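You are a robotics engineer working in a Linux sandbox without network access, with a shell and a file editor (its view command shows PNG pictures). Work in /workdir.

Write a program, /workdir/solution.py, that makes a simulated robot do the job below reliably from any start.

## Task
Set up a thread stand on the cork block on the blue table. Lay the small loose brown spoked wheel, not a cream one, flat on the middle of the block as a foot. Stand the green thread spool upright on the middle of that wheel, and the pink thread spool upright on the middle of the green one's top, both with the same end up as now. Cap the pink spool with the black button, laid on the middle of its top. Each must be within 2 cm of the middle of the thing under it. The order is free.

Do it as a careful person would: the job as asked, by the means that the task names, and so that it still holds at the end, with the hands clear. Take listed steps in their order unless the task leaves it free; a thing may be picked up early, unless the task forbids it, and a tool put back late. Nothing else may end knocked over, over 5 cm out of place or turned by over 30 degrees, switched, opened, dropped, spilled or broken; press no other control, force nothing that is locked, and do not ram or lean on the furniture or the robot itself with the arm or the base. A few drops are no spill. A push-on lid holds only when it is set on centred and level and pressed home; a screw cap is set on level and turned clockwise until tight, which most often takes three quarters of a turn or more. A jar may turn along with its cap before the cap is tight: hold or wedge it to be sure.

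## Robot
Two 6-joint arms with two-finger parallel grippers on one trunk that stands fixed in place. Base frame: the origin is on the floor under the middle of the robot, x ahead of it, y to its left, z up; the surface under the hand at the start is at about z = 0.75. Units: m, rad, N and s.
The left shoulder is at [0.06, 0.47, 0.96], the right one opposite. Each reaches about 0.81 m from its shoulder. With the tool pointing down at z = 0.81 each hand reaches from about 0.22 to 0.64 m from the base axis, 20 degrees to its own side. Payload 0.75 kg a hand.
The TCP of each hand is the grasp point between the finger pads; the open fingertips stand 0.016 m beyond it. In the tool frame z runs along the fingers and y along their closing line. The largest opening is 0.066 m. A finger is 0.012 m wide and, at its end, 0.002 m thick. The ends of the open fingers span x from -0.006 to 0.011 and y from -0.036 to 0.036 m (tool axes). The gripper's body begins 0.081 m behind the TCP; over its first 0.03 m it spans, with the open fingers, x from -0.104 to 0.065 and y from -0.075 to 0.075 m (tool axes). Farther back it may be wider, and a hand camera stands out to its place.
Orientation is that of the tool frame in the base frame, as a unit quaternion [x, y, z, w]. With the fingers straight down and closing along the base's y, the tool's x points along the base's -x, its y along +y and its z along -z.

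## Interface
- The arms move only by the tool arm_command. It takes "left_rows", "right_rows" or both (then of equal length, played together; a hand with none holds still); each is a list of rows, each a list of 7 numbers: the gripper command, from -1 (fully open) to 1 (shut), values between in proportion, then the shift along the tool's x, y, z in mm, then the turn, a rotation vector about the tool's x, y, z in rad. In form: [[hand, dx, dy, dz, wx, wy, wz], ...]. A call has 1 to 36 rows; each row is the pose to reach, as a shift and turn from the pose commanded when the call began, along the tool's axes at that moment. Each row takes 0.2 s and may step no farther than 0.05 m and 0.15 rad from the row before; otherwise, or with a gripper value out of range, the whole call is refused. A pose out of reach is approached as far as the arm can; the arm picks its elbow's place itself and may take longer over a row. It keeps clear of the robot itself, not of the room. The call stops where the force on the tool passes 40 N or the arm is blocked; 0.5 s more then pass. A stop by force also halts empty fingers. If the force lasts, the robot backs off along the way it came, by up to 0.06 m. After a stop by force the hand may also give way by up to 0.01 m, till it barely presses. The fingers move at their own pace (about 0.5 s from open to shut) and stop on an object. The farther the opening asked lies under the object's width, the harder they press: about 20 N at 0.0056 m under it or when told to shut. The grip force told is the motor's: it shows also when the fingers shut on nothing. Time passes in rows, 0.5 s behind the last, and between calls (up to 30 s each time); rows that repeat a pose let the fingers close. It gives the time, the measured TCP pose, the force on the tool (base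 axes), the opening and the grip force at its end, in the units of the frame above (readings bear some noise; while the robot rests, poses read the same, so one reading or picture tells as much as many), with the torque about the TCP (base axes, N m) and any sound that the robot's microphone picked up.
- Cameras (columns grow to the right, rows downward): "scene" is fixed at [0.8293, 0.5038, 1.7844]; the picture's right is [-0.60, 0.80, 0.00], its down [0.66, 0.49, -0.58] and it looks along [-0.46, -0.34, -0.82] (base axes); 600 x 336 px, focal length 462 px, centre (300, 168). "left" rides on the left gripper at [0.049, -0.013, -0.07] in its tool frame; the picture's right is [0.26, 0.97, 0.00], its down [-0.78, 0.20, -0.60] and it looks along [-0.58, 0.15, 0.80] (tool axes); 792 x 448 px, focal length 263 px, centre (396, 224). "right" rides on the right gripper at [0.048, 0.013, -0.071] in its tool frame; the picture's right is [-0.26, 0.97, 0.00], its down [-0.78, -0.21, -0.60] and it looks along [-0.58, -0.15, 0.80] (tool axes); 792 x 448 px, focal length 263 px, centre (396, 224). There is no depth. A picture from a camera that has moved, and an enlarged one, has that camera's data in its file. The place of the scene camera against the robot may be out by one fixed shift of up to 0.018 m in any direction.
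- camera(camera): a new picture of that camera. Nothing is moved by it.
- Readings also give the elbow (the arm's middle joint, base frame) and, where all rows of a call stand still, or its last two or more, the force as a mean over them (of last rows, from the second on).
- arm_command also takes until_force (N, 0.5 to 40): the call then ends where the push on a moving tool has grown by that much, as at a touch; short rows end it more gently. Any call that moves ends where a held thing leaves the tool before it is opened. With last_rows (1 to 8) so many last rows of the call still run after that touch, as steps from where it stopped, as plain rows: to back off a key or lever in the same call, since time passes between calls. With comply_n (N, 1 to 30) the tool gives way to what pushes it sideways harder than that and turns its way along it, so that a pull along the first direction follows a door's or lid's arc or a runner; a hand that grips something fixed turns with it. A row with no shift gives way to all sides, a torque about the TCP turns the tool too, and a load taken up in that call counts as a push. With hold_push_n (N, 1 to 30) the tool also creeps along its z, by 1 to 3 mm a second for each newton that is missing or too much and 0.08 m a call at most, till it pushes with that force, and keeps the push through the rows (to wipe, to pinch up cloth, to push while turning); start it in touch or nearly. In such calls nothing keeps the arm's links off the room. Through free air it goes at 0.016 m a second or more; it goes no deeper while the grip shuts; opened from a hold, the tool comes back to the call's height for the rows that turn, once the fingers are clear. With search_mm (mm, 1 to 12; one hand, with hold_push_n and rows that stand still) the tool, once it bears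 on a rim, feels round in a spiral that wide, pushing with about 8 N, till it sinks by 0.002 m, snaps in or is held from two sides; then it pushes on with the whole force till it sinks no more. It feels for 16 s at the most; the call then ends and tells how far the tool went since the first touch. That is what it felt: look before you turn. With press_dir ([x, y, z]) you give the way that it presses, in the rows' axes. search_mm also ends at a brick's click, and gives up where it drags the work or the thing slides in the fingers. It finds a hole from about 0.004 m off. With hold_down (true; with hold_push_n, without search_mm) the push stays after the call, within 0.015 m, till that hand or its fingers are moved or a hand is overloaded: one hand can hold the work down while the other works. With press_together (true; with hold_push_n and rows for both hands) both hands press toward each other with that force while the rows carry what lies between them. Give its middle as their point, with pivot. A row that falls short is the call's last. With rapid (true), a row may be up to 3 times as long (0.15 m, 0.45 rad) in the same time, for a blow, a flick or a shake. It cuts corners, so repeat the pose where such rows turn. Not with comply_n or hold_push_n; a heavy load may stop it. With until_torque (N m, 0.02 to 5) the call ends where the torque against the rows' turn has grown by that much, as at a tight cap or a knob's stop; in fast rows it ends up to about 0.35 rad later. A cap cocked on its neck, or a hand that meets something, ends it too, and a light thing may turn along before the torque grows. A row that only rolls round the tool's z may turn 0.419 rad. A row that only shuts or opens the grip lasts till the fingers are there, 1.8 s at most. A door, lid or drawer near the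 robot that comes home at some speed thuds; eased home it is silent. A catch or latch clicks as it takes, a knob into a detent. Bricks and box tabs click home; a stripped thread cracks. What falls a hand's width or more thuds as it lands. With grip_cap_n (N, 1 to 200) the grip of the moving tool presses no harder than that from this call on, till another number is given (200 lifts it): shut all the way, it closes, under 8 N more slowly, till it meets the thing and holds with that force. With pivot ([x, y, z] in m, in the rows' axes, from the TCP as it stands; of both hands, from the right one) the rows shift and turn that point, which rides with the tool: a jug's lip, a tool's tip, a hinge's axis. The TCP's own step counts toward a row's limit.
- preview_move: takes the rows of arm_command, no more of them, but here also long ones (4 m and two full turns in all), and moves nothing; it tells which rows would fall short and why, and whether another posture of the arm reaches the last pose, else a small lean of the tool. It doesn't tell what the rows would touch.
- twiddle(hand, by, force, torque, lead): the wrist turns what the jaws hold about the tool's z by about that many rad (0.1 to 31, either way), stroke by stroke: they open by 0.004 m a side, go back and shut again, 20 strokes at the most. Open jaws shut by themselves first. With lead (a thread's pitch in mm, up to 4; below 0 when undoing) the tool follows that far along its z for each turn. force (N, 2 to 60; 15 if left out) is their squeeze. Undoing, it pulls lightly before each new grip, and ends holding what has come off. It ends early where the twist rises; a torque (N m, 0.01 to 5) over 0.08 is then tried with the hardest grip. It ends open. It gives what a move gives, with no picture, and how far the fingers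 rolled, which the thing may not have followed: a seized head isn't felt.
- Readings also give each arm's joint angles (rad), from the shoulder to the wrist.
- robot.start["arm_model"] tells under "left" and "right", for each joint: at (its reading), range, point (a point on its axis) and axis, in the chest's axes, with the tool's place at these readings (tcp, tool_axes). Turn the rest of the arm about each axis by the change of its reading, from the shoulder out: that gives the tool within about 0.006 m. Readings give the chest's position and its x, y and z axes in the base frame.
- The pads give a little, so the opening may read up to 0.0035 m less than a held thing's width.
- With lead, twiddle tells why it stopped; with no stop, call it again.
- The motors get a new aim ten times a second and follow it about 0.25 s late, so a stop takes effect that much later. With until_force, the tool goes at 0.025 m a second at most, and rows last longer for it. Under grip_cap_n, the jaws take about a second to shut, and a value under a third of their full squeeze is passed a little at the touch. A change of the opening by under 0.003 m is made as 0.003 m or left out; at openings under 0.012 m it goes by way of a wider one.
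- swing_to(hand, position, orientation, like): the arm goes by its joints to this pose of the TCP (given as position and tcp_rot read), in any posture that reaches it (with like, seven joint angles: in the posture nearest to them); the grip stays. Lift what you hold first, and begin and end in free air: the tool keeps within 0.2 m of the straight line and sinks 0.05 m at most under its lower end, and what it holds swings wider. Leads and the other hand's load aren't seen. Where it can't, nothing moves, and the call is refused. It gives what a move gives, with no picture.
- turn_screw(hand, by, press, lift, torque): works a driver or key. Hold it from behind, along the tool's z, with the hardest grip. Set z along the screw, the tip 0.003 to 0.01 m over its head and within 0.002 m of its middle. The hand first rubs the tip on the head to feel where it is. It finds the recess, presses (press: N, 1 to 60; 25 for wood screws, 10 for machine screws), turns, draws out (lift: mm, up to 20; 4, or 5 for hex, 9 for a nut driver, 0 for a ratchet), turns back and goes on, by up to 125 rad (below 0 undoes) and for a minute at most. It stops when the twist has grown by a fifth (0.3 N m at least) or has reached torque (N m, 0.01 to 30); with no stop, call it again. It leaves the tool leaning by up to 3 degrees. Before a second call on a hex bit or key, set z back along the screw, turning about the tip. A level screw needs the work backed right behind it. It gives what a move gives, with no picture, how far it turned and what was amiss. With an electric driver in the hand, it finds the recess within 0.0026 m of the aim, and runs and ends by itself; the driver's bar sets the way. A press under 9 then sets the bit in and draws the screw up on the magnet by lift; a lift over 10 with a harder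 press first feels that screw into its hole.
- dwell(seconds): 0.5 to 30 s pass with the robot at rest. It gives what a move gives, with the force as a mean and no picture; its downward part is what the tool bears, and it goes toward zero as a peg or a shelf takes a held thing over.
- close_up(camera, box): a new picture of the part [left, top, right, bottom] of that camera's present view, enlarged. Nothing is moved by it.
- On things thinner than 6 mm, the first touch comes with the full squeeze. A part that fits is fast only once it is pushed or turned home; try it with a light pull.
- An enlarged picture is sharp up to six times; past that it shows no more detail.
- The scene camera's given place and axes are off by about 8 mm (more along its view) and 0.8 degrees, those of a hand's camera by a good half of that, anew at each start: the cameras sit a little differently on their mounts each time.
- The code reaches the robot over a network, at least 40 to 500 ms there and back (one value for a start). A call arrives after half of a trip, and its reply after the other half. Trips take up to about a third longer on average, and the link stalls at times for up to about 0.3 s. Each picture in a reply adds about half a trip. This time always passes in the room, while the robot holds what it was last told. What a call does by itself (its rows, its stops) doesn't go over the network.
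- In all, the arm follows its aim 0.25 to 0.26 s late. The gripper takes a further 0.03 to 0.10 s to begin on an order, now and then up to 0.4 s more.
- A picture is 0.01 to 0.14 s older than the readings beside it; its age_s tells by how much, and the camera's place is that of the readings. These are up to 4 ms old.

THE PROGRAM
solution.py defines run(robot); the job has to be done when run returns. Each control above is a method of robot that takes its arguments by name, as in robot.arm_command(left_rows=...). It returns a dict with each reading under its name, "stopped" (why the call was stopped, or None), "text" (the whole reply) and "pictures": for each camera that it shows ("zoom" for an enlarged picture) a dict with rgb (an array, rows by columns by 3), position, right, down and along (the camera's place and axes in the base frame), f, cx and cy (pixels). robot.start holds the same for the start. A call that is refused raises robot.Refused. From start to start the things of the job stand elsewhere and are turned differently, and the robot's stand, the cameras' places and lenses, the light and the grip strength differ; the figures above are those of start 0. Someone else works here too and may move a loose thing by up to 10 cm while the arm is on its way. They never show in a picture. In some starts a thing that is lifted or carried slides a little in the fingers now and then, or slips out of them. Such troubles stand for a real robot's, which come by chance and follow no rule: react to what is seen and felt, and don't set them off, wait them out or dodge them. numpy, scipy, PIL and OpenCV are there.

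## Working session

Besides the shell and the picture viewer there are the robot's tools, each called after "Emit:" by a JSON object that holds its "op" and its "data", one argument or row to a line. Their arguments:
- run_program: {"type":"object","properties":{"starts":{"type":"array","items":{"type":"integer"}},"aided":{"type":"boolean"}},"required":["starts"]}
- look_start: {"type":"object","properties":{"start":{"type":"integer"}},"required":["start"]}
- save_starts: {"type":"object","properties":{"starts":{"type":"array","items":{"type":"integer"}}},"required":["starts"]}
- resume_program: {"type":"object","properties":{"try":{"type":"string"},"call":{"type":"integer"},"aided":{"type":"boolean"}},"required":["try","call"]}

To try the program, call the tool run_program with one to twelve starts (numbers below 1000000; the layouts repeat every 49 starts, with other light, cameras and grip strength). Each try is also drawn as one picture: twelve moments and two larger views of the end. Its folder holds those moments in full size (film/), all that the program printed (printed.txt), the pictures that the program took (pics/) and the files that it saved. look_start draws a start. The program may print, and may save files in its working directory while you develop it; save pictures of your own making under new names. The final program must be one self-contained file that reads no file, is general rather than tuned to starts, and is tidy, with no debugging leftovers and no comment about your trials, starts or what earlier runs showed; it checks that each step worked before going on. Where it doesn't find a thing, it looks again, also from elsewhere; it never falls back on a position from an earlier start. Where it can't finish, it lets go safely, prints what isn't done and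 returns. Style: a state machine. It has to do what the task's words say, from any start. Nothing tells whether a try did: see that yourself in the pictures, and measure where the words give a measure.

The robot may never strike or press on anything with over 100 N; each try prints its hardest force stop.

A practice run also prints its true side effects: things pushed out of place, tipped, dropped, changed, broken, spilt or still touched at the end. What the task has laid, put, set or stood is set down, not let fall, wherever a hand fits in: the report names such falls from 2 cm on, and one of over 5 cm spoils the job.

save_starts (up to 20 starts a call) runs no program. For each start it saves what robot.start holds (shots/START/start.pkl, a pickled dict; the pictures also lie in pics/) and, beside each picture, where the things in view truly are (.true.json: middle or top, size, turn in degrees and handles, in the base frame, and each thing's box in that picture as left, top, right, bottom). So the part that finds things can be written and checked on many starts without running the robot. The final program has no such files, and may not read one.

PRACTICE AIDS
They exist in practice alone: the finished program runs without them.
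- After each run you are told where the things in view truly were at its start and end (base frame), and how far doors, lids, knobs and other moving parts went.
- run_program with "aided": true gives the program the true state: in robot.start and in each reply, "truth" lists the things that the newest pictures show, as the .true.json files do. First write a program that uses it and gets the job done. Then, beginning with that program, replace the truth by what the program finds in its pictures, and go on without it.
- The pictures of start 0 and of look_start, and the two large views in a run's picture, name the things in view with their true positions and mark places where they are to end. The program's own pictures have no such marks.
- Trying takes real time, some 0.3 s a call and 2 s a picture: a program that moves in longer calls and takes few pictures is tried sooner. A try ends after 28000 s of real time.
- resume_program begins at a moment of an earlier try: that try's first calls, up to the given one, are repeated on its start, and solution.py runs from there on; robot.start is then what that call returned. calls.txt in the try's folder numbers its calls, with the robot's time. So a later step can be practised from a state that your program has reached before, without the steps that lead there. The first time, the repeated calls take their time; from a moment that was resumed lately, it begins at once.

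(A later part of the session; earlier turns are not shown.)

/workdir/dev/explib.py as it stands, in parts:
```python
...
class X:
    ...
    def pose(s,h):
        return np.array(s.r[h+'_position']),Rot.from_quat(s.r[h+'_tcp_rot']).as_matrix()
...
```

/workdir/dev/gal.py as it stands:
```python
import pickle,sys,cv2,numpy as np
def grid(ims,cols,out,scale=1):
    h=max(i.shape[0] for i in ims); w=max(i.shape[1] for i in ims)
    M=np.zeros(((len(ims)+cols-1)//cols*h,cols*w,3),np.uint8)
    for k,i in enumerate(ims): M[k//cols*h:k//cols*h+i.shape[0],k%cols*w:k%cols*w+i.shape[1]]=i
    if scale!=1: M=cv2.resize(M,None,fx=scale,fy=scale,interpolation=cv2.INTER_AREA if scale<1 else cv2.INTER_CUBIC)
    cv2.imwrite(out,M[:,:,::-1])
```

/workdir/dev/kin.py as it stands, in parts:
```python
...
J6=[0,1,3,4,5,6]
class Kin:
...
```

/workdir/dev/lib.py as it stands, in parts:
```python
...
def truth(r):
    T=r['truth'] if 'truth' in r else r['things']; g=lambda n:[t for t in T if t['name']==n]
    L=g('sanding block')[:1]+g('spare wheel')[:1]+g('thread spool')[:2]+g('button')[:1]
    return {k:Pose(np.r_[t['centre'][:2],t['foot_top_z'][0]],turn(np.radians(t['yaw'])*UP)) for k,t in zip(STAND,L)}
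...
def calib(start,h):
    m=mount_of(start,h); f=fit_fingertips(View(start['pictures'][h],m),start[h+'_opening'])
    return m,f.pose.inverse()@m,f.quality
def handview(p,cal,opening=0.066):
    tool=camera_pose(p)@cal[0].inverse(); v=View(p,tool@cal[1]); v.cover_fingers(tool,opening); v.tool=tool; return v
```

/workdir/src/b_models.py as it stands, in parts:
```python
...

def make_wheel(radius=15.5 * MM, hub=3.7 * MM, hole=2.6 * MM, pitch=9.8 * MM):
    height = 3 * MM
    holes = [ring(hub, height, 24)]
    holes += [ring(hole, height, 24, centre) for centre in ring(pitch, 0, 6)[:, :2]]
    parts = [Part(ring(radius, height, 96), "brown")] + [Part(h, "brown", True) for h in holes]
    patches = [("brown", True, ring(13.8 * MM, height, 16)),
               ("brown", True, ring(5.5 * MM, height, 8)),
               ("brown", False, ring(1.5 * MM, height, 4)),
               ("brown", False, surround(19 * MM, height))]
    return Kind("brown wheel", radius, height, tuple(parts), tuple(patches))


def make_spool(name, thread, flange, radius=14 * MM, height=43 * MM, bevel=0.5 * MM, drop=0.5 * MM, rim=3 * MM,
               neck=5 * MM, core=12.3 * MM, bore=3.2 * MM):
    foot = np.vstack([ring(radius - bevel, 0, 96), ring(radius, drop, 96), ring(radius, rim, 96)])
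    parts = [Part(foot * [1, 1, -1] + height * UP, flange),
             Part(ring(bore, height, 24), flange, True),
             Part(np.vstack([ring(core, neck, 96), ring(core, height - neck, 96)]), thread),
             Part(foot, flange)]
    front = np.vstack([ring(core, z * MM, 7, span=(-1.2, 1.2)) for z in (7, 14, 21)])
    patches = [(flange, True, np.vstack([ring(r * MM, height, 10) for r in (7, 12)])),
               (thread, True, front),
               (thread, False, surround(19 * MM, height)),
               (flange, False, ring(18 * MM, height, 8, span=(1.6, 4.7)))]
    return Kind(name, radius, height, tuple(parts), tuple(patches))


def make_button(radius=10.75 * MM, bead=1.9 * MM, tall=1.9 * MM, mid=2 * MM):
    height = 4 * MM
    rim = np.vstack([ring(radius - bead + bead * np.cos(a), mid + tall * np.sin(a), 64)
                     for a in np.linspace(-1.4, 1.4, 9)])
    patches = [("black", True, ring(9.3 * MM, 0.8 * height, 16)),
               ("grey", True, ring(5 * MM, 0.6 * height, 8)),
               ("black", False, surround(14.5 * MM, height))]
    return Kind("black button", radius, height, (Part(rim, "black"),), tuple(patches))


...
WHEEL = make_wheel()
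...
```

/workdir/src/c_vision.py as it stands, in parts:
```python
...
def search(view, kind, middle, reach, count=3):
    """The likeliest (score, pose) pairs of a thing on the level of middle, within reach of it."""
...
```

```bash
cd /workdir/dev && python - <<'EOF'
s=open('/workdir/src/b_models.py').read()
s=s.replace("radius=15.5 * MM, hub=3.7 * MM, hole=2.6 * MM, pitch=9.8 * MM","radius=15.38 * MM, hub=3.95 * MM, hole=2.73 * MM, pitch=9.71 * MM")
s=s.replace("radius=14 * MM, height=43 * MM, bevel=0.5 * MM, drop=0.5 * MM, rim=3 * MM,","radius=14.03 * MM, height=43.2 * MM, bevel=1.1 * MM, drop=1.1 * MM, rim=4.05 * MM,")
s=s.replace("neck=5 * MM, core=12.3 * MM, bore=3.2 * MM","neck=7.8 * MM, core=12.62 * MM, bore=3.4 * MM")
s=s.replace("radius=10.75 * MM, bead=1.9 * MM, tall=1.9 * MM, mid=2 * MM","radius=10.5 * MM, bead=1.7 * MM, tall=1.7 * MM, mid=2 * MM")
open('/workdir/src/b_models.py','w').write(s)
EOF
cat > t3.py <<'EOF'
from lib import *
from kin import *
for s in (10,59,18):
    log=pickle.load(open(f'/workdir/runs/005_start{s}/log.pkl','rb')); T=truth(log[0][2]); K=Kin(log[0][2],'left')
    cal=calib(log[0][2],'left'); last=None; prev=None; print('start',s)
    for n,kw,r in log:
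        if 'left_position' in r: last=r
        if n=='camera':
            v=handview(r['pictures']['left'],cal)
            c=search(v,WHEEL,T[WHEEL].p,0.05)
            if not c: print(kw['tag'],'none'); continue
            f=fit(v,WHEEL,c[0][1],height_slack=0.02,tilt_slack=0.1)
            q=np.array(last['left_joint angles'])[J6]
            print(kw['tag'],'tcp',(v.tool.p-T[WHEEL].p)*1000,'err',(f.pose.p-T[WHEEL].p)*1000,'tilt',np.degrees(f.pose.R[:2,2]),'q%.2f'%f.quality, 'dq',np.round((q-prev)*1000).astype(int) if prev is not None else '')
            prev=q
EOF
python t3.py
```

```text
start 10
wide tcp [-18.79  27.31 201.83] err [1.73 6.08 0.01] tilt [ 0.19 -0.44] q0.99 dq 
wide tcp [-15.36  19.33 136.6 ] err [ 1.37  4.49 -1.14] tilt [-0.23 -1.01] q1.00 dq [   5   82   96   -3 -197   -5]
wide tcp [-30.47   9.76 126.72] err [ 1.97  3.64 -0.76] tilt [-0.31 -0.83] q1.00 dq [ 35  18   5   8  -5 630]
wide tcp [-31.06  -8.92 127.66] err [ 2.73  2.99 -0.19] tilt [-0.16 -0.64] q1.00 dq [ 25  42 -77   2  30 628]
wide tcp [ -3.92  27.57 116.93] err [ 1.26  5.05 -1.25] tilt [-0.   -1.35] q1.00 dq [  -88     0    41   -14    -9 -1882]
wide tcp [-44.31  54.52 135.36] err [-0.01  3.27 -2.26] tilt [-0.2  -1.25] q0.99 dq [  34 -337  507  -16 -498  650]
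wide tcp [-62.3   76.59 130.4 ] err [-1.39  1.17 -3.79] tilt [-0.37 -0.97] q0.90 dq [  -4 -148  320   -3 -429    5]
wide tcp [-73.87  33.51 138.84] err [ 3.64  1.89 -0.82] tilt [-0.96 -0.98] q0.98 dq [ 208  134 -279 -412  417  991]
wide tcp [-16.77  76.18 128.81] err [-2.96  2.77 -3.3 ] tilt [ 0.29 -1.13] q0.99 dq [ -407    35   -20   845    -5 -2009]
wide tcp [ 17.91 -14.31 149.89] err [1.93 5.2  0.36] tilt [-0.12 -0.03] q1.00 dq [  189   714 -1338  -407  1199   980]
wide tcp [-21.06  23.2   98.18] err [ 1.14  3.59 -1.19] tilt [-0.  -1.2] q1.00 dq [  12 -395  872    0 -750   17]
small tcp [-19.17  20.91 100.88] err [ 1.29  3.71 -1.05] tilt [-0.1  -1.22] q1.00 dq [ 0  0 -8 -2  1  0]
small tcp [-16.63  17.78 105.02] err [ 1.6   3.82 -1.21] tilt [-0.06 -0.94] q1.00 dq [  2   0 -16   0   6   0]
small tcp [-13.7   14.02 109.98] err [ 1.62  4.04 -0.88] tilt [ 0.26 -1.13] q1.00 dq [  0   0 -19   0   8   0]
small tcp [-11.82  11.3  110.47] err [ 1.49  4.09 -1.01] tilt [-0.04 -1.21] q1.00 dq [  0   9 -18   0   7   0]
small tcp [ -8.46   7.47 110.22] err [ 1.79  4.35 -0.79] tilt [ 0.08 -1.18] q1.00 dq [  0  16 -26   0  11   0]
small tcp [-10.14   8.92 107.92] err [ 1.56  4.04 -1.01] tilt [ 0.   -1.31] q1.00 dq [ 0  0  7  0 -2  0]
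small tcp [-14.21  13.64 101.84] err [ 1.25  3.88 -0.81] tilt [ 0.06 -1.28] q1.00 dq [ 0  0 25  0 -9  0]
small tcp [-17.72  17.82  96.74] err [ 1.17  3.47 -0.82] tilt [ 0.28 -1.2 ] q1.00 dq [  0  -2  24   0 -10   0]
small tcp [-20.64  21.67  98.  ] err [ 1.18  3.83 -1.14] tilt [-0.06 -1.33] q1.00 dq [  0 -17  24   0  -9   0]
small tcp [-23.54  25.06  98.61] err [ 1.32  3.53 -1.34] tilt [-0.18 -1.02] q1.00 dq [  1 -16  23   0 -10   0]
small tcp [-21.87  26.69  98.84] err [ 0.93  3.75 -1.  ] tilt [ 0.21 -1.39] q1.00 dq [-5  0  2  0  0 -4]
small tcp [-18.25  29.69  99.19] err [ 0.81  4.06 -1.23] tilt [ 0.1 -1.4] q1.00 dq [-10  -2   0   0   0 -10]
small tcp [-15.19  31.52  99.98] err [ 0.68  3.9  -1.09] tilt [ 0.14 -1.41] q1.00 dq [-9  0 -2  0  0 -9]
small tcp [-12.51  33.03 100.86] err [ 0.76  3.82 -1.13] tilt [ 0.14 -1.14] q1.00 dq [-5 -2  0  0  0 -5]
small tcp [ -8.62  35.9  101.22] err [ 0.73  3.91 -1.36] tilt [-0.09 -1.29] q1.00 dq [-11   0  -2   0   0 -10]
small tcp [ -9.78  34.62 101.57] err [ 0.67  4.04 -1.36] tilt [ 0.18 -1.19] q1.00 dq [4 0 0 0 0 3]
small tcp [-13.23  31.34 102.03] err [ 1.09  4.02 -1.25] tilt [-0.15 -1.2 ] q1.00 dq [10 -1 -1  0  0 11]
small tcp [-15.81  29.2  102.15] err [ 0.97  3.93 -1.02] tilt [ 0.04 -1.11] q1.00 dq [7 0 1 0 0 7]
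small tcp [-18.32  27.01 102.  ] err [ 1.19  3.95 -1.32] tilt [-0.08 -1.17] q1.00 dq [ 7  0  0  0 -2  8]
small tcp [-22.2   23.9  102.41] err [ 1.04  3.82 -1.28] tilt [ 0.08 -1.15] q1.00 dq [11  0  0  0  0  9]
small tcp [-22.97  24.58 102.76] err [ 1.12  3.68 -1.5 ] tilt [-0.14 -1.1 ] q1.00 dq [ 0 -2  0  0  7  0]
small tcp [-23.71  25.4  104.22] err [ 1.09  3.78 -1.22] tilt [ 0.   -1.07] q1.00 dq [ 0  0 -3  0 12  0]
small tcp [-23.91  25.4  105.74] err [ 1.11  3.54 -1.16] tilt [ 0.21 -1.  ] q1.00 dq [ 0 -2 -4  0  9  0]
small tcp [-23.8   25.32 109.74] err [ 1.09  3.78 -1.13] tilt [-0.1  -1.22] q1.00 dq [ 0 -5 -7  0 10  0]
small tcp [-23.72  25.58 114.2 ] err [ 1.46  4.01 -1.19] tilt [-0.18 -0.91] q1.00 dq [ 1 -7 -1  0 11  0]
small tcp [-23.62  25.12 114.81] err [ 1.05  4.09 -0.79] tilt [ 0.2  -1.14] q1.00 dq [ 0 -2 -2  0  0  0]
small tcp [-21.97  23.24 114.96] err [ 1.33  4.   -1.04] tilt [ 0.32 -1.25] q1.00 dq [  0   0   0   0 -13   0]
small tcp [-21.32  21.98 114.12] err [ 1.1   3.78 -1.08] tilt [-0.07 -1.02] q1.00 dq [  0  -2   3   0 -12   0]
small tcp [-21.1   22.42 112.05] err [ 1.37  4.08 -1.05] tilt [ 0.03 -1.2 ] q1.00 dq [ -1   0   9   0 -14   0]
small tcp [-20.74  21.91 110.72] err [ 1.4   3.91 -1.19] tilt [-0.01 -0.93] q1.00 dq [  0   2   4   0 -10   0]
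start 59
wide tcp [-20.22  26.72 201.18] err [1.73 7.22 3.17] tilt [-0.8  -0.55] q0.84 dq 
wide tcp [-16.73  18.18 136.45] err [1.25 5.33 1.41] tilt [-1.44 -0.82] q0.82 dq [   5   85   88    0 -190  -14]
wide tcp [-28.74   9.94 127.74] err [1.32 4.73 0.9 ] tilt [-1.46 -1.42] q0.83 dq [ 30  14   5   5  -9 633]
wide tcp [-29.16  -7.61 127.31] err [1.89 4.07 1.48] tilt [-1.76 -1.08] q0.83 dq [ 20  49 -81   4  38 623]
wide tcp [ -5.37  27.7  116.22] err [0.83 5.32 1.28] tilt [-0.69 -1.32] q0.81 dq [  -82   -10    60   -14   -26 -1872]
wide tcp [-42.22  54.2  134.04] err [-0.69  4.72  0.24] tilt [-0.65 -1.16] q0.80 dq [  32 -327  492  -17 -494  640]
wide tcp [-63.29  76.79 133.67] err [-2.45  3.19 -1.18] tilt [-0.54 -1.27] q0.84 dq [  -2 -164  321    5 -410    0]
wide tcp [-74.96  32.14 137.17] err [1.63 3.34 2.42] tilt [-1.25 -1.45] q0.83 dq [ 213  150 -276 -428  398 1011]
wide tcp [-17.68  75.65 130.74] err [-3.23  4.79 -0.22] tilt [ 0.26 -1.35] q0.78 dq [ -415    28   -22   859     9 -2021]
wide tcp [ 15.97 -15.55 149.32] err [2.67 5.17 2.4 ] tilt [-0.43 -0.06] q0.82 dq [  197   712 -1332  -414  1188   989]
wide tcp [-19.6   23.91  96.5 ] err [0.71 4.24 0.53] tilt [-0.98 -1.26] q0.85 dq [   3 -387  867    2 -750    0]
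small tcp [-18.84  23.02  97.9 ] err [0.84 4.5  0.54] tilt [-1.09 -1.27] q0.91 dq [ 0 -2 -1  0 -2 -1]
small tcp [-15.92  18.94 103.15] err [0.79 4.49 0.64] tilt [-1.09 -1.18] q0.81 dq [  0   0 -20   0   9   0]
small tcp [-12.73  14.94 108.47] err [1.18 4.53 0.54] tilt [-0.83 -1.35] q0.83 dq [  0   0 -20   0   8   0]
small tcp [-10.16  11.72 110.55] err [1.25 4.72 0.91] tilt [-0.93 -1.68] q0.82 dq [  0   7 -20   0   7   0]
small tcp [ -7.63   8.45 110.69] err [1.43 4.57 0.78] tilt [-0.96 -1.45] q0.84 dq [  0  12 -21   0   9   0]
small tcp [ -9.24   9.95 108.4 ] err [1.09 4.43 0.92] tilt [-0.9  -1.76] q0.82 dq [ 2  0  9  0 -3  0]
small tcp [-12.57  13.95 102.82] err [1.05 4.26 0.57] tilt [-1.23 -1.2 ] q0.85 dq [ 0  0 21  0 -9  0]
small tcp [-15.74  17.68  97.95] err [0.76 4.32 0.36] tilt [-1.57 -1.44] q0.84 dq [ 0 -1 19  0 -9  0]
small tcp [-18.39  20.85  96.81] err [0.59 4.2  0.66] tilt [-0.94 -1.38] q0.81 dq [ 0 -9 21  0 -7  0]
small tcp [-21.13  24.13  97.14] err [0.58 4.16 0.42] tilt [-1.04 -1.48] q0.80 dq [  0 -14  23   0 -10   0]
small tcp [-18.8   26.14  97.69] err [0.65 4.36 0.36] tilt [-1.28 -1.26] q0.92 dq [-7 -2  0  0 -2 -6]
small tcp [-15.98  28.6   98.02] err [0.72 4.49 0.26] tilt [-1.13 -1.62] q0.82 dq [-7 -2  2  0  0 -8]
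small tcp [-12.73  31.16  98.46] err [0.71 4.51 0.38] tilt [-1.17 -1.48] q0.80 dq [-10   0   0   0   0  -9]
small tcp [-10.1   33.51  99.  ] err [0.42 4.68 0.63] tilt [-0.96 -1.29] q0.82 dq [-7 -1  0  0  0 -7]
small tcp [-6.83 36.09 99.23] err [0.55 4.65 0.22] tilt [-0.88 -1.55] q0.82 dq [ -9   0   0   0   0 -11]
small tcp [-7.99 35.47 99.46] err [0.24 4.87 0.31] tilt [-0.8  -1.34] q0.81 dq [ 2 -2  0  2  0  4]
small tcp [-11.13  32.57  99.89] err [0.38 4.8  0.81] tilt [-0.71 -1.37] q0.81 dq [10  0  0  0  0  9]
small tcp [-14.16  30.23  99.99] err [0.28 4.76 0.49] tilt [-1.11 -1.41] q0.83 dq [ 7 -2  1  0  0  8]
small tcp [-17.59  27.22 100.24] err [0.47 4.53 0.48] tilt [-1.24 -1.48] q0.82 dq [11  0  0  0  0  9]
small tcp [-20.23  24.93 100.46] err [0.61 4.56 0.81] tilt [-0.64 -1.59] q0.96 dq [7 0 0 0 0 9]
small tcp [-20.96  25.2  101.02] err [0.41 4.49 0.93] tilt [-0.83 -1.55] q0.84 dq [ 1 -2  0  0  4  2]
small tcp [-21.95  26.12 101.65] err [0.56 4.21 0.37] tilt [-1.02 -1.56] q0.83 dq [ 0  0 -1  0 10  0]
small tcp [-22.2   26.36 104.72] err [0.68 4.34 0.63] tilt [-0.94 -1.61] q0.82 dq [ 0 -5 -4  0 10  0]
small tcp [-22.5   26.55 109.03] err [0.52 4.73 1.2 ] tilt [-1.09 -1.5 ] q0.87 dq [ 0 -7 -3  0 11  0]
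small tcp [-22.67  26.5  113.25] err [0.55 4.84 0.91] tilt [-1.24 -1.33] q0.80 dq [ 0 -7 -4  0 10  0]
small tcp [-22.4   25.83 114.11] err [0.49 4.89 1.  ] tilt [-1.09 -1.38] q0.81 dq [ 0  0 -2  0 -1  0]
small tcp [-20.77  23.96 114.36] err [0.91 4.68 1.03] tilt [-1.09 -1.32] q0.83 dq [  2  -2   0   0 -11   0]
small tcp [-19.85  22.64 114.2 ] err [0.94 4.66 0.87] tilt [-1.24 -1.36] q0.82 dq [  0   0   2   0 -10   0]
small tcp [-19.49  22.45 112.97] err [0.92 4.93 0.94] tilt [-0.99 -1.54] q0.81 dq [ 0  0  4  0 -9  0]
small tcp [-18.88  21.33 112.22] err [0.86 4.53 0.83] tilt [-1.03 -1.27] q0.82 dq [  0   0   3   0 -10   0]
start 18
wide tcp [-15.44  25.96 202.89] err [-8.37  7.09  2.22] tilt [ 0.37 -0.05] q0.99 dq 
wide tcp [-15.97  24.08 128.26] err [-4.72  6.59  1.57] tilt [ 1.34 -0.76] q1.00 dq [   3    0  250   -2 -246   -2]
wide tcp [-25.38  14.   131.65] err [-5.49  7.02  0.79] tilt [ 0.91 -0.68] q1.00 dq [ 21  14 -37   4  17 618]
wide tcp [-29.49  -6.89 130.26] err [-6.39  7.45  0.56] tilt [ 0.81 -0.49] q1.00 dq [  26  122 -232    0  110  630]
wide tcp [ -2.31  31.58 109.32] err [-2.82  5.82  2.39] tilt [ 1.54 -0.14] q1.00 dq [  -71   -77   218    -9  -101 -1869]
wide tcp [-34.34  58.58 136.77] err [-1.74  7.66 -0.78] tilt [ 2.02 -0.44] q0.98 dq [  26 -443  747  -17 -637  635]
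wide tcp [-54.07  83.95 132.77] err [ 2.64  9.64 -4.23] tilt [ 2.68 -0.55] q0.93 dq [   4 -184  396   -6 -468   26]
wide tcp [-68.23  40.95 142.19] err [ 0.64 12.01 -4.58] tilt [ 2.  -0.3] q0.97 dq [ 157  152 -329 -324  414  827]
wide tcp [ -6.96  77.76 131.4 ] err [-1.91  3.19  2.74] tilt [2.66 0.2 ] q0.94 dq [ -318    32   -25   672    12 -1705]
wide tcp [  5.41  19.82 140.85] err [-5.7   6.54  3.59] tilt [ 0.93 -0.24] q1.00 dq [  115   605 -1209  -283   944   622]
wide tcp [-13.87  25.04  87.21] err [-2.8   6.16  2.18] tilt [ 1.68 -0.82] q1.00 dq [  18 -136  445   17 -305  190]
small tcp [-11.32  20.83  96.98] err [-3.22  6.07  1.86] tilt [ 1.69 -0.71] q1.00 dq [  0  -2 -32   0  14   3]
small tcp [ -9.03  15.94 110.3 ] err [-4.19  6.31  2.32] tilt [ 1.23 -0.41] q1.00 dq [  1   4 -47   0  26   4]
small tcp [ -8.01  11.53 111.27] err [-4.64  6.3   2.44] tilt [ 1.15 -0.64] q1.00 dq [  2  31 -64   0  33   3]
small tcp [ -6.15   7.61 113.11] err [-5.04  6.33  2.71] tilt [ 1.1  -0.55] q1.00 dq [  2  35 -74   0  39   4]
small tcp [ -4.56   3.92 113.6 ] err [-4.93  6.24  2.65] tilt [ 0.96 -0.6 ] q1.00 dq [  2  39 -80   0  40   3]
small tcp [-8.12  9.14 95.49] err [-3.82  6.44  2.67] tilt [ 1.47 -0.66] q1.00 dq [  0  -2  65   0 -32   0]
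small tcp [-11.17  13.4   91.18] err [-3.65  6.43  2.73] tilt [ 1.69 -1.13] q1.00 dq [  0 -32  76   0 -38   0]
small tcp [-12.86  15.98  89.04] err [-3.27  6.37  2.1 ] tilt [ 1.39 -0.65] q1.00 dq [  0 -20  49   2 -28  -1]
small tcp [-14.76  19.04  88.77] err [-3.04  6.25  2.1 ] tilt [ 1.62 -0.76] q1.00 dq [  0 -25  51   0 -26  -4]
small tcp [-16.44  22.24  88.77] err [-2.86  6.6   2.16] tilt [ 1.29 -0.97] q1.00 dq [ -2 -23  42   0 -21  -2]
small tcp [-12.79  24.18  89.16] err [-2.49  6.28  2.04] tilt [ 1.45 -0.68] q1.00 dq [-7  0  0  0  0 -7]
small tcp [-9.33 24.61 91.24] err [-3.1   6.02  2.72] tilt [ 1.97 -1.04] q1.00 dq [-5 -1 -6  0  2 -5]
small tcp [-4.98 25.72 94.93] err [-3.12  5.96  2.61] tilt [ 1.25 -0.39] q1.00 dq [ -7   0 -12   0   5  -7]
small tcp [-1.22 26.43 97.48] err [-3.28  5.65  3.21] tilt [ 1.86 -0.81] q1.00 dq [-7  0 -8  0  3 -7]
small tcp [  3.54  28.16 100.17] err [-3.16  5.37  3.08] tilt [ 1.61 -0.58] q1.00 dq [ -7   0 -11   0   7  -9]
small tcp [  2.32  27.42 100.48] err [-3.19  5.54  3.16] tilt [ 1.38 -0.52] q1.00 dq [1 0 0 0 0 2]
small tcp [-2.32 26.83 96.2 ] err [-3.06  5.58  2.76] tilt [ 1.8  -0.62] q1.00 dq [ 7  0 16  0 -7  7]
small tcp [-6.35 25.63 94.2 ] err [-2.9   5.82  2.5 ] tilt [ 1.58 -0.54] q1.00 dq [ 7 -2  9  0 -3  7]
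small tcp [-8.92 24.76 93.71] err [-3.15  6.03  2.85] tilt [ 1.58 -1.12] q1.00 dq [ 4  0  5  0 -2  5]
small tcp [-12.59  22.99  92.57] err [-3.18  6.19  2.4 ] tilt [ 1.56 -0.73] q1.00 dq [ 9 -2  5  0 -3  6]
small tcp [-13.61  24.14  91.42] err [-3.08  6.26  2.31] tilt [ 1.33 -0.94] q1.00 dq [ 0 -2  7  0 -2  1]
small tcp [-13.78  24.68  94.84] err [-3.02  6.35  2.12] tilt [ 1.72 -0.77] q1.00 dq [  0 -10   7   0   0   0]
small tcp [-14.07  24.75  99.7 ] err [-3.25  6.12  2.13] tilt [ 1.28 -0.52] q1.00 dq [  0 -11   3   0   3   0]
small tcp [-15.17  26.37 102.08] err [-3.43  6.42  2.26] tilt [ 1.39 -0.96] q1.00 dq [ 0 -3  0  0 11  0]
small tcp [-15.19  26.7  106.29] err [-3.49  6.56  2.33] tilt [ 1.17 -0.51] q1.00 dq [ 0 -7  0  0  5  0]
small tcp [-15.25  26.54 106.83] err [-3.55  6.41  2.02] tilt [ 1.03 -0.24] q1.00 dq [ 0 -2  0  0  0  0]
small tcp [-14.8   25.38 106.8 ] err [-3.85  6.42  2.42] tilt [ 1.47 -0.8 ] q1.00 dq [ 0  0  2  0 -5  0]
small tcp [-14.47  24.4  107.13] err [-3.87  6.25  2.37] tilt [ 1.65 -0.39] q1.00 dq [ 0  0  0  0 -5  0]
small tcp [-13.88  23.38 107.36] err [-3.88  6.23  2.42] tilt [ 1.32 -0.75] q1.00 dq [ 0  0 -2  0 -4  0]
small tcp [-13.06  22.55 107.72] err [-3.63  6.39  2.28] tilt [ 1.07 -0.42] q1.00 dq [ 1  0 -1  0 -3  0]
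```

```bash
cd /workdir && python - <<'EOF'
import pickle,numpy as np
d=pickle.load(open('shots/0/start.pkl','rb'))
print({k:v for k,v in d.items() if k not in('pictures','text','truth')})
print({k:v for k,v in d['pictures']['left'].items() if k!='rgb'})
for s in range(40):
    d=pickle.load(open(f'shots/{s}/start.pkl','rb')); p=d['pictures']['scene']; print(s,np.round(p['position'],2),round(p['f']),end=' | ')
EOF
head -20 runs/006_start1/calls.txt; ls runs/006_start1/pics | head -20; df -h /workdir | tail -1
```

```text
{'stopped': None, 'clock': 0.0, 'left_position': [0.4512, 0.3752, 0.9767], 'left_tcp_rot': [0.001, 1.0, 0.002, -0.005], 'left_wrist_force': [-0.3, -0.7, -1.2], 'left_ft_torque': [-0.04, 0.05, 0.03], 'left_opening': 0.0661, 'left_finger_force': 0.0, 'left_joint angles': [0.237, 0.182, 0.0, 1.62, 0.0, 1.353, 0.236], 'left_elbow': [0.1689, 0.443, 1.2441], 'right_position': [0.3508, -0.047, 1.0328], 'right_tcp_rot': [-0.001, 1.0, -0.006, -0.004], 'right_wrist_force': [-0.6, -1.7, -0.1], 'right_ft_torque': [0.01, -0.05, -0.01], 'right_opening': 0.0661, 'right_finger_force': 0.1, 'right_joint angles': [0.969, 0.621, 0.0, 0.737, 0.002, 1.799, 0.965], 'right_elbow': [0.1869, -0.286, 1.1692], 'chest position': [-0.0001, 0.0, 0.9599], 'chest axes': [[1.0, 0.0, 0.0], [0.0, 1.0, 0.0], [0.0, 0.0, 1.0]], 'arm_model': {'left': {'at': [0.23806, 0.18099, 0.0, 1.61879, -0.00087, 1.35333, 0.2351], 'range': [[-3.05433, 3.05433], [-1.81514, 1.22173], [0.0, 0.0], [0.03491, 3.10669], [-3.05433, 3.05433], [-1.8326, 2.19911], [-3.05433, 3.05433]], 'point': [[0.06, 0.47, -0.048], [0.06, 0.47, 0.0], [0.06, 0.47, 0.0], [0.1694, 0.4435, 0.2844], [0.3587, 0.3975, 0.239], [0.4533, 0.3746, 0.2163], [0.4522, 0.3749, 0.1116]], 'axis': [[0.0, 0.0, -1.0], [0.2358, 0.9718, 0.0], [0.0, 0.0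, 0.0], [0.2358, 0.9718, 0.0], [-0.9464, 0.2297, 0.227], [0.236, 0.9718, 0.0008], [0.011, -0.0035, 0.9999]], 'slides': [False, False, False, False, False, False, False], 'tcp': [0.4512, 0.3752, 0.0166], 'tool_axes': [[-0.9999, 0.0023, 0.0103], [0.0024, 1.0, 0.0034], [-0.0102, 0.0035, -0.9999]]}, 'right': {'at': [0.96796, 0.62204, 0.0, 0.73618, 0.00105, 1.79856, 0.96569], 'range': [[-3.05433, 3.05433], [-1.81514, 1.22173], [0.0, 0.0], [0.03491, 3.10669], [-3.05433, 3.05433], [-1.8326, 2.19911], [-3.05433, 3.05433]], 'point': [[0.06, -0.47, -0.0481], [0.06, -0.47, 0.0], [0.06, -0.47, 0.0], [0.1866, -0.2862, 0.2091], [0.2974, -0.1251, 0.2513], [0.3528, -0.0446, 0.2724], [0.3519, -0.0458, 0.1677]], 'axis': [[0.0, 0.0, 1.0], [-0.8237, 0.567, 0.0], [0.0, 0.0, 0.0], [-0.8237, 0.567, 0.0], [0.5543, 0.8051, 0.211], [-0.8238, 0.5668, 0.0011], [-0.0095, -0.0119, -0.9999]], 'slides': [False, False, False, False, False, False, False], 'tcp': [0.351, -0.047, 0.0727], 'tool_axes': [[-1.0, -0.0017, 0.0087], [-0.0018, 0.9999, -0.0118], [-0.0087, -0.0118, -0.9999]]}}}
{'position': array([0.4031, 0.3617, 1.0479]), 'right': array([-0.2524,  0.9676,  0.0049]), 'down': array([0.7821, 0.201 , 0.5898]), 'along': array([ 0.5697,  0.1526, -0.8075]), 'f': 263.0, 'cx': 396.0, 'cy': 224.0, 'age_s': 0.026}
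0 [0.83 0.5  1.78] 462 | 1 [ 0.86 -0.14  1.29] 462 | 2 [0.85 0.22 1.35] 407 | 3 [ 0.83 -0.24  1.38] 392 | 4 [ 0.76 -0.3   1.33] 430 | 5 [0.81 0.26 1.36] 426 | 6 [0.03 0.31 1.48] 455 | 7 [0.76 0.42 1.45] 455 | 8 [ 0.64 -0.28  1.5 ] 374 | 9 [-0.17  0.4   1.53] 462 | 10 [0.84 0.2  1.34] 412 | 11 [ 0.84 -0.1   1.27] 418 | 12 [ 0.98 -0.    1.68] 462 | 13 [0.64 0.55 1.37] 462 | 14 [0.81 0.24 1.37] 462 | 15 [0.42 0.56 1.41] 445 | 16 [-0.1  -0.4   1.43] 462 | 17 [ 0.69 -0.35  1.45] 368 | 18 [ 0.67 -0.24  1.43] 420 | 19 [ 0.75 -0.35  1.45] 381 | 20 [ 0.67 -0.07  1.51] 381 | 21 [-0.23 -0.5   1.37] 462 | 22 [ 0.66 -0.32  1.37] 462 | 23 [0.68 0.61 1.29] 460 | 24 [ 0.67 -0.31  1.36] 436 | 25 [0.92 0.01 1.29] 413 | 26 [-0.21 -0.39  1.26] 462 | 27 [ 0.53 -0.25  1.56] 446 | 28 [-0.27 -0.48  1.27] 462 | 29 [ 0.76 -0.25  1.31] 462 | 30 [-0.19  0.45  1.34] 462 | 31 [0.75 0.39 1.3 ] 462 | 32 [ 0.85 -0.06  1.37] 388 | 33 [ 0.76 -0.25  1.39] 395 | 34 [ 0.78 -0.35  1.38] 401 | 35 [0.82 0.41 1.37] 393 | 36 [-0.19  0.39  1.44] 462 | 37 [0.83 0.32 1.79] 462 | 38 [0.8  0.04 1.42] 397 | 39 [-0.07  0.46  1.4 ] 462 | 1 1.1 s swing_to
2 3.2 s swing_to
3 3.4 s camera
4 3.8 s close_up
5 4.1 s close_up
6 4.5 s close_up
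7 4.8 s close_up
8 5.2 s close_up
9 9.0 s arm_command
10 10.6 s arm_command
11 11.7 s arm_command
12 11.9 s camera
13 12.3 s close_up
14 13.6 s arm_command
15 14.7 s arm_command
16 14.9 s camera
17 15.3 s close_up
18 16.8 s arm_command
19 17.9 s arm_command
20 18.1 s close_up
000_left.json
000_left.png
000_right.json
000_right.png
000_scene.json
000_scene.png
003_scene.json
003_scene.png
004_zoom.json
004_zoom.png
005_zoom.json
005_zoom.png
006_zoom.json
006_zoom.png
007_zoom.json
007_zoom.png
008_zoom.json
008_zoom.png
013_left.json
013_left.png
/dev/vda        252G  2.0G   80G   3% /
```

```bash
cd /workdir && python - <<'EOF'
import pickle,numpy as np,sys
sys.path.insert(0,'dev')
from gal import grid
import cv2
ims=[]
for s in range(40):
    d=pickle.load(open(f'shots/{s}/start.pkl','rb')); print(s,np.round(d['left_position'],2),np.round(d['right_position'],2),end=' | ')
    if s in (6,9,12,13,15,16,21,23,26,27,28,39):
        im=d['pictures']['scene']['rgb'].copy(); cv2.putText(im,str(s),(5,25),0,0.9,(255,255,0),2); ims.append(im)
grid(ims,3,'view/m0.png',0.9)
EOF
```

```text
0 [0.45 0.38 0.98] [ 0.35 -0.05  1.03] | 1 [0.43 0.4  1.03] [ 0.35 -0.04  1.  ] | 2 [0.33 0.14 0.99] [ 0.33 -0.12  1.02] | 3 [0.29 0.01 1.05] [ 0.35 -0.3   1.05] | 4 [0.35 0.32 1.04] [ 0.35 -0.05  0.97] | 5 [0.28 0.08 1.06] [ 0.36 -0.22  1.05] | 6 [0.35 0.06 0.99] [ 0.39 -0.3   1.05] | 7 [0.36 0.45 0.99] [ 0.35 -0.02  0.97] | 8 [0.33 0.13 1.03] [ 0.27 -0.09  1.06] | 9 [0.42 0.32 0.99] [ 0.29 -0.04  1.07] | 10 [0.36 0.21 1.  ] [ 0.35 -0.05  1.03] | 11 [0.32 0.37 1.07] [0.29 0.01 0.97] | 12 [0.28 0.42 0.98] [0.28 0.05 0.94] | 13 [0.36 0.21 1.04] [ 0.35 -0.07  1.  ] | 14 [0.33 0.12 1.  ] [ 0.38 -0.24  1.03] | 15 [0.34 0.09 1.02] [ 0.34 -0.25  1.06] | 16 [0.29 0.02 1.05] [ 0.37 -0.3   1.01] | 17 [0.33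 0.12 0.99] [ 0.38 -0.23  1.01] | 18 [0.32 0.15 1.05] [ 0.33 -0.14  1.  ] | 19 [0.28 0.08 1.06] [ 0.36 -0.22  1.06] | 20 [0.33 0.14 1.01] [ 0.35 -0.23  1.05] | 21 [0.29 0.   1.04] [ 0.38 -0.3   1.07] | 22 [0.36 0.22 1.06] [ 0.35 -0.04  1.  ] | 23 [0.31 0.17 1.07] [ 0.34 -0.08  0.98] | 24 [0.34 0.31 1.03] [ 0.35 -0.03  1.03] | 25 [0.33 0.12 1.05] [ 0.38 -0.24  1.02] | 26 [0.28 0.08 1.05] [ 0.36 -0.21  1.03] | 27 [0.31 0.39 1.02] [0.29 0.05 0.94] | 28 [ 0.29 -0.02  0.98] [ 0.36 -0.39  0.97] | 29 [0.43 0.4  1.03] [ 0.35 -0.02  0.96] | 30 [0.32 0.16 1.07] [ 0.34 -0.1   0.99] | 31 [ 0.29 -0.01  1.04] [ 0.34 -0.32  1.07] | 32 [0.35 0.22 1.05] [ 0.33 -0.14  1.02] | 33 [0.34 0.11 1.02] [ 0.36 -0.21  1.03] | 34 [ 0.29 -0.04  0.94] [ 0.36 -0.34  0.99] | 35 [0.39 0.36 0.99] [ 0.35 -0.07  0.96] | 36 [0.35 0.29 1.  ] [ 0.35 -0.07  0.97] | 37 [0.33 0.13 1.  ] [ 0.32 -0.15  1.03] | 38 [0.34 0.09 0.99] [ 0.42 -0.22  0.98] | 39 [0.36 0.21 1.06] [ 0.28 -0.09  1.05] | 
```

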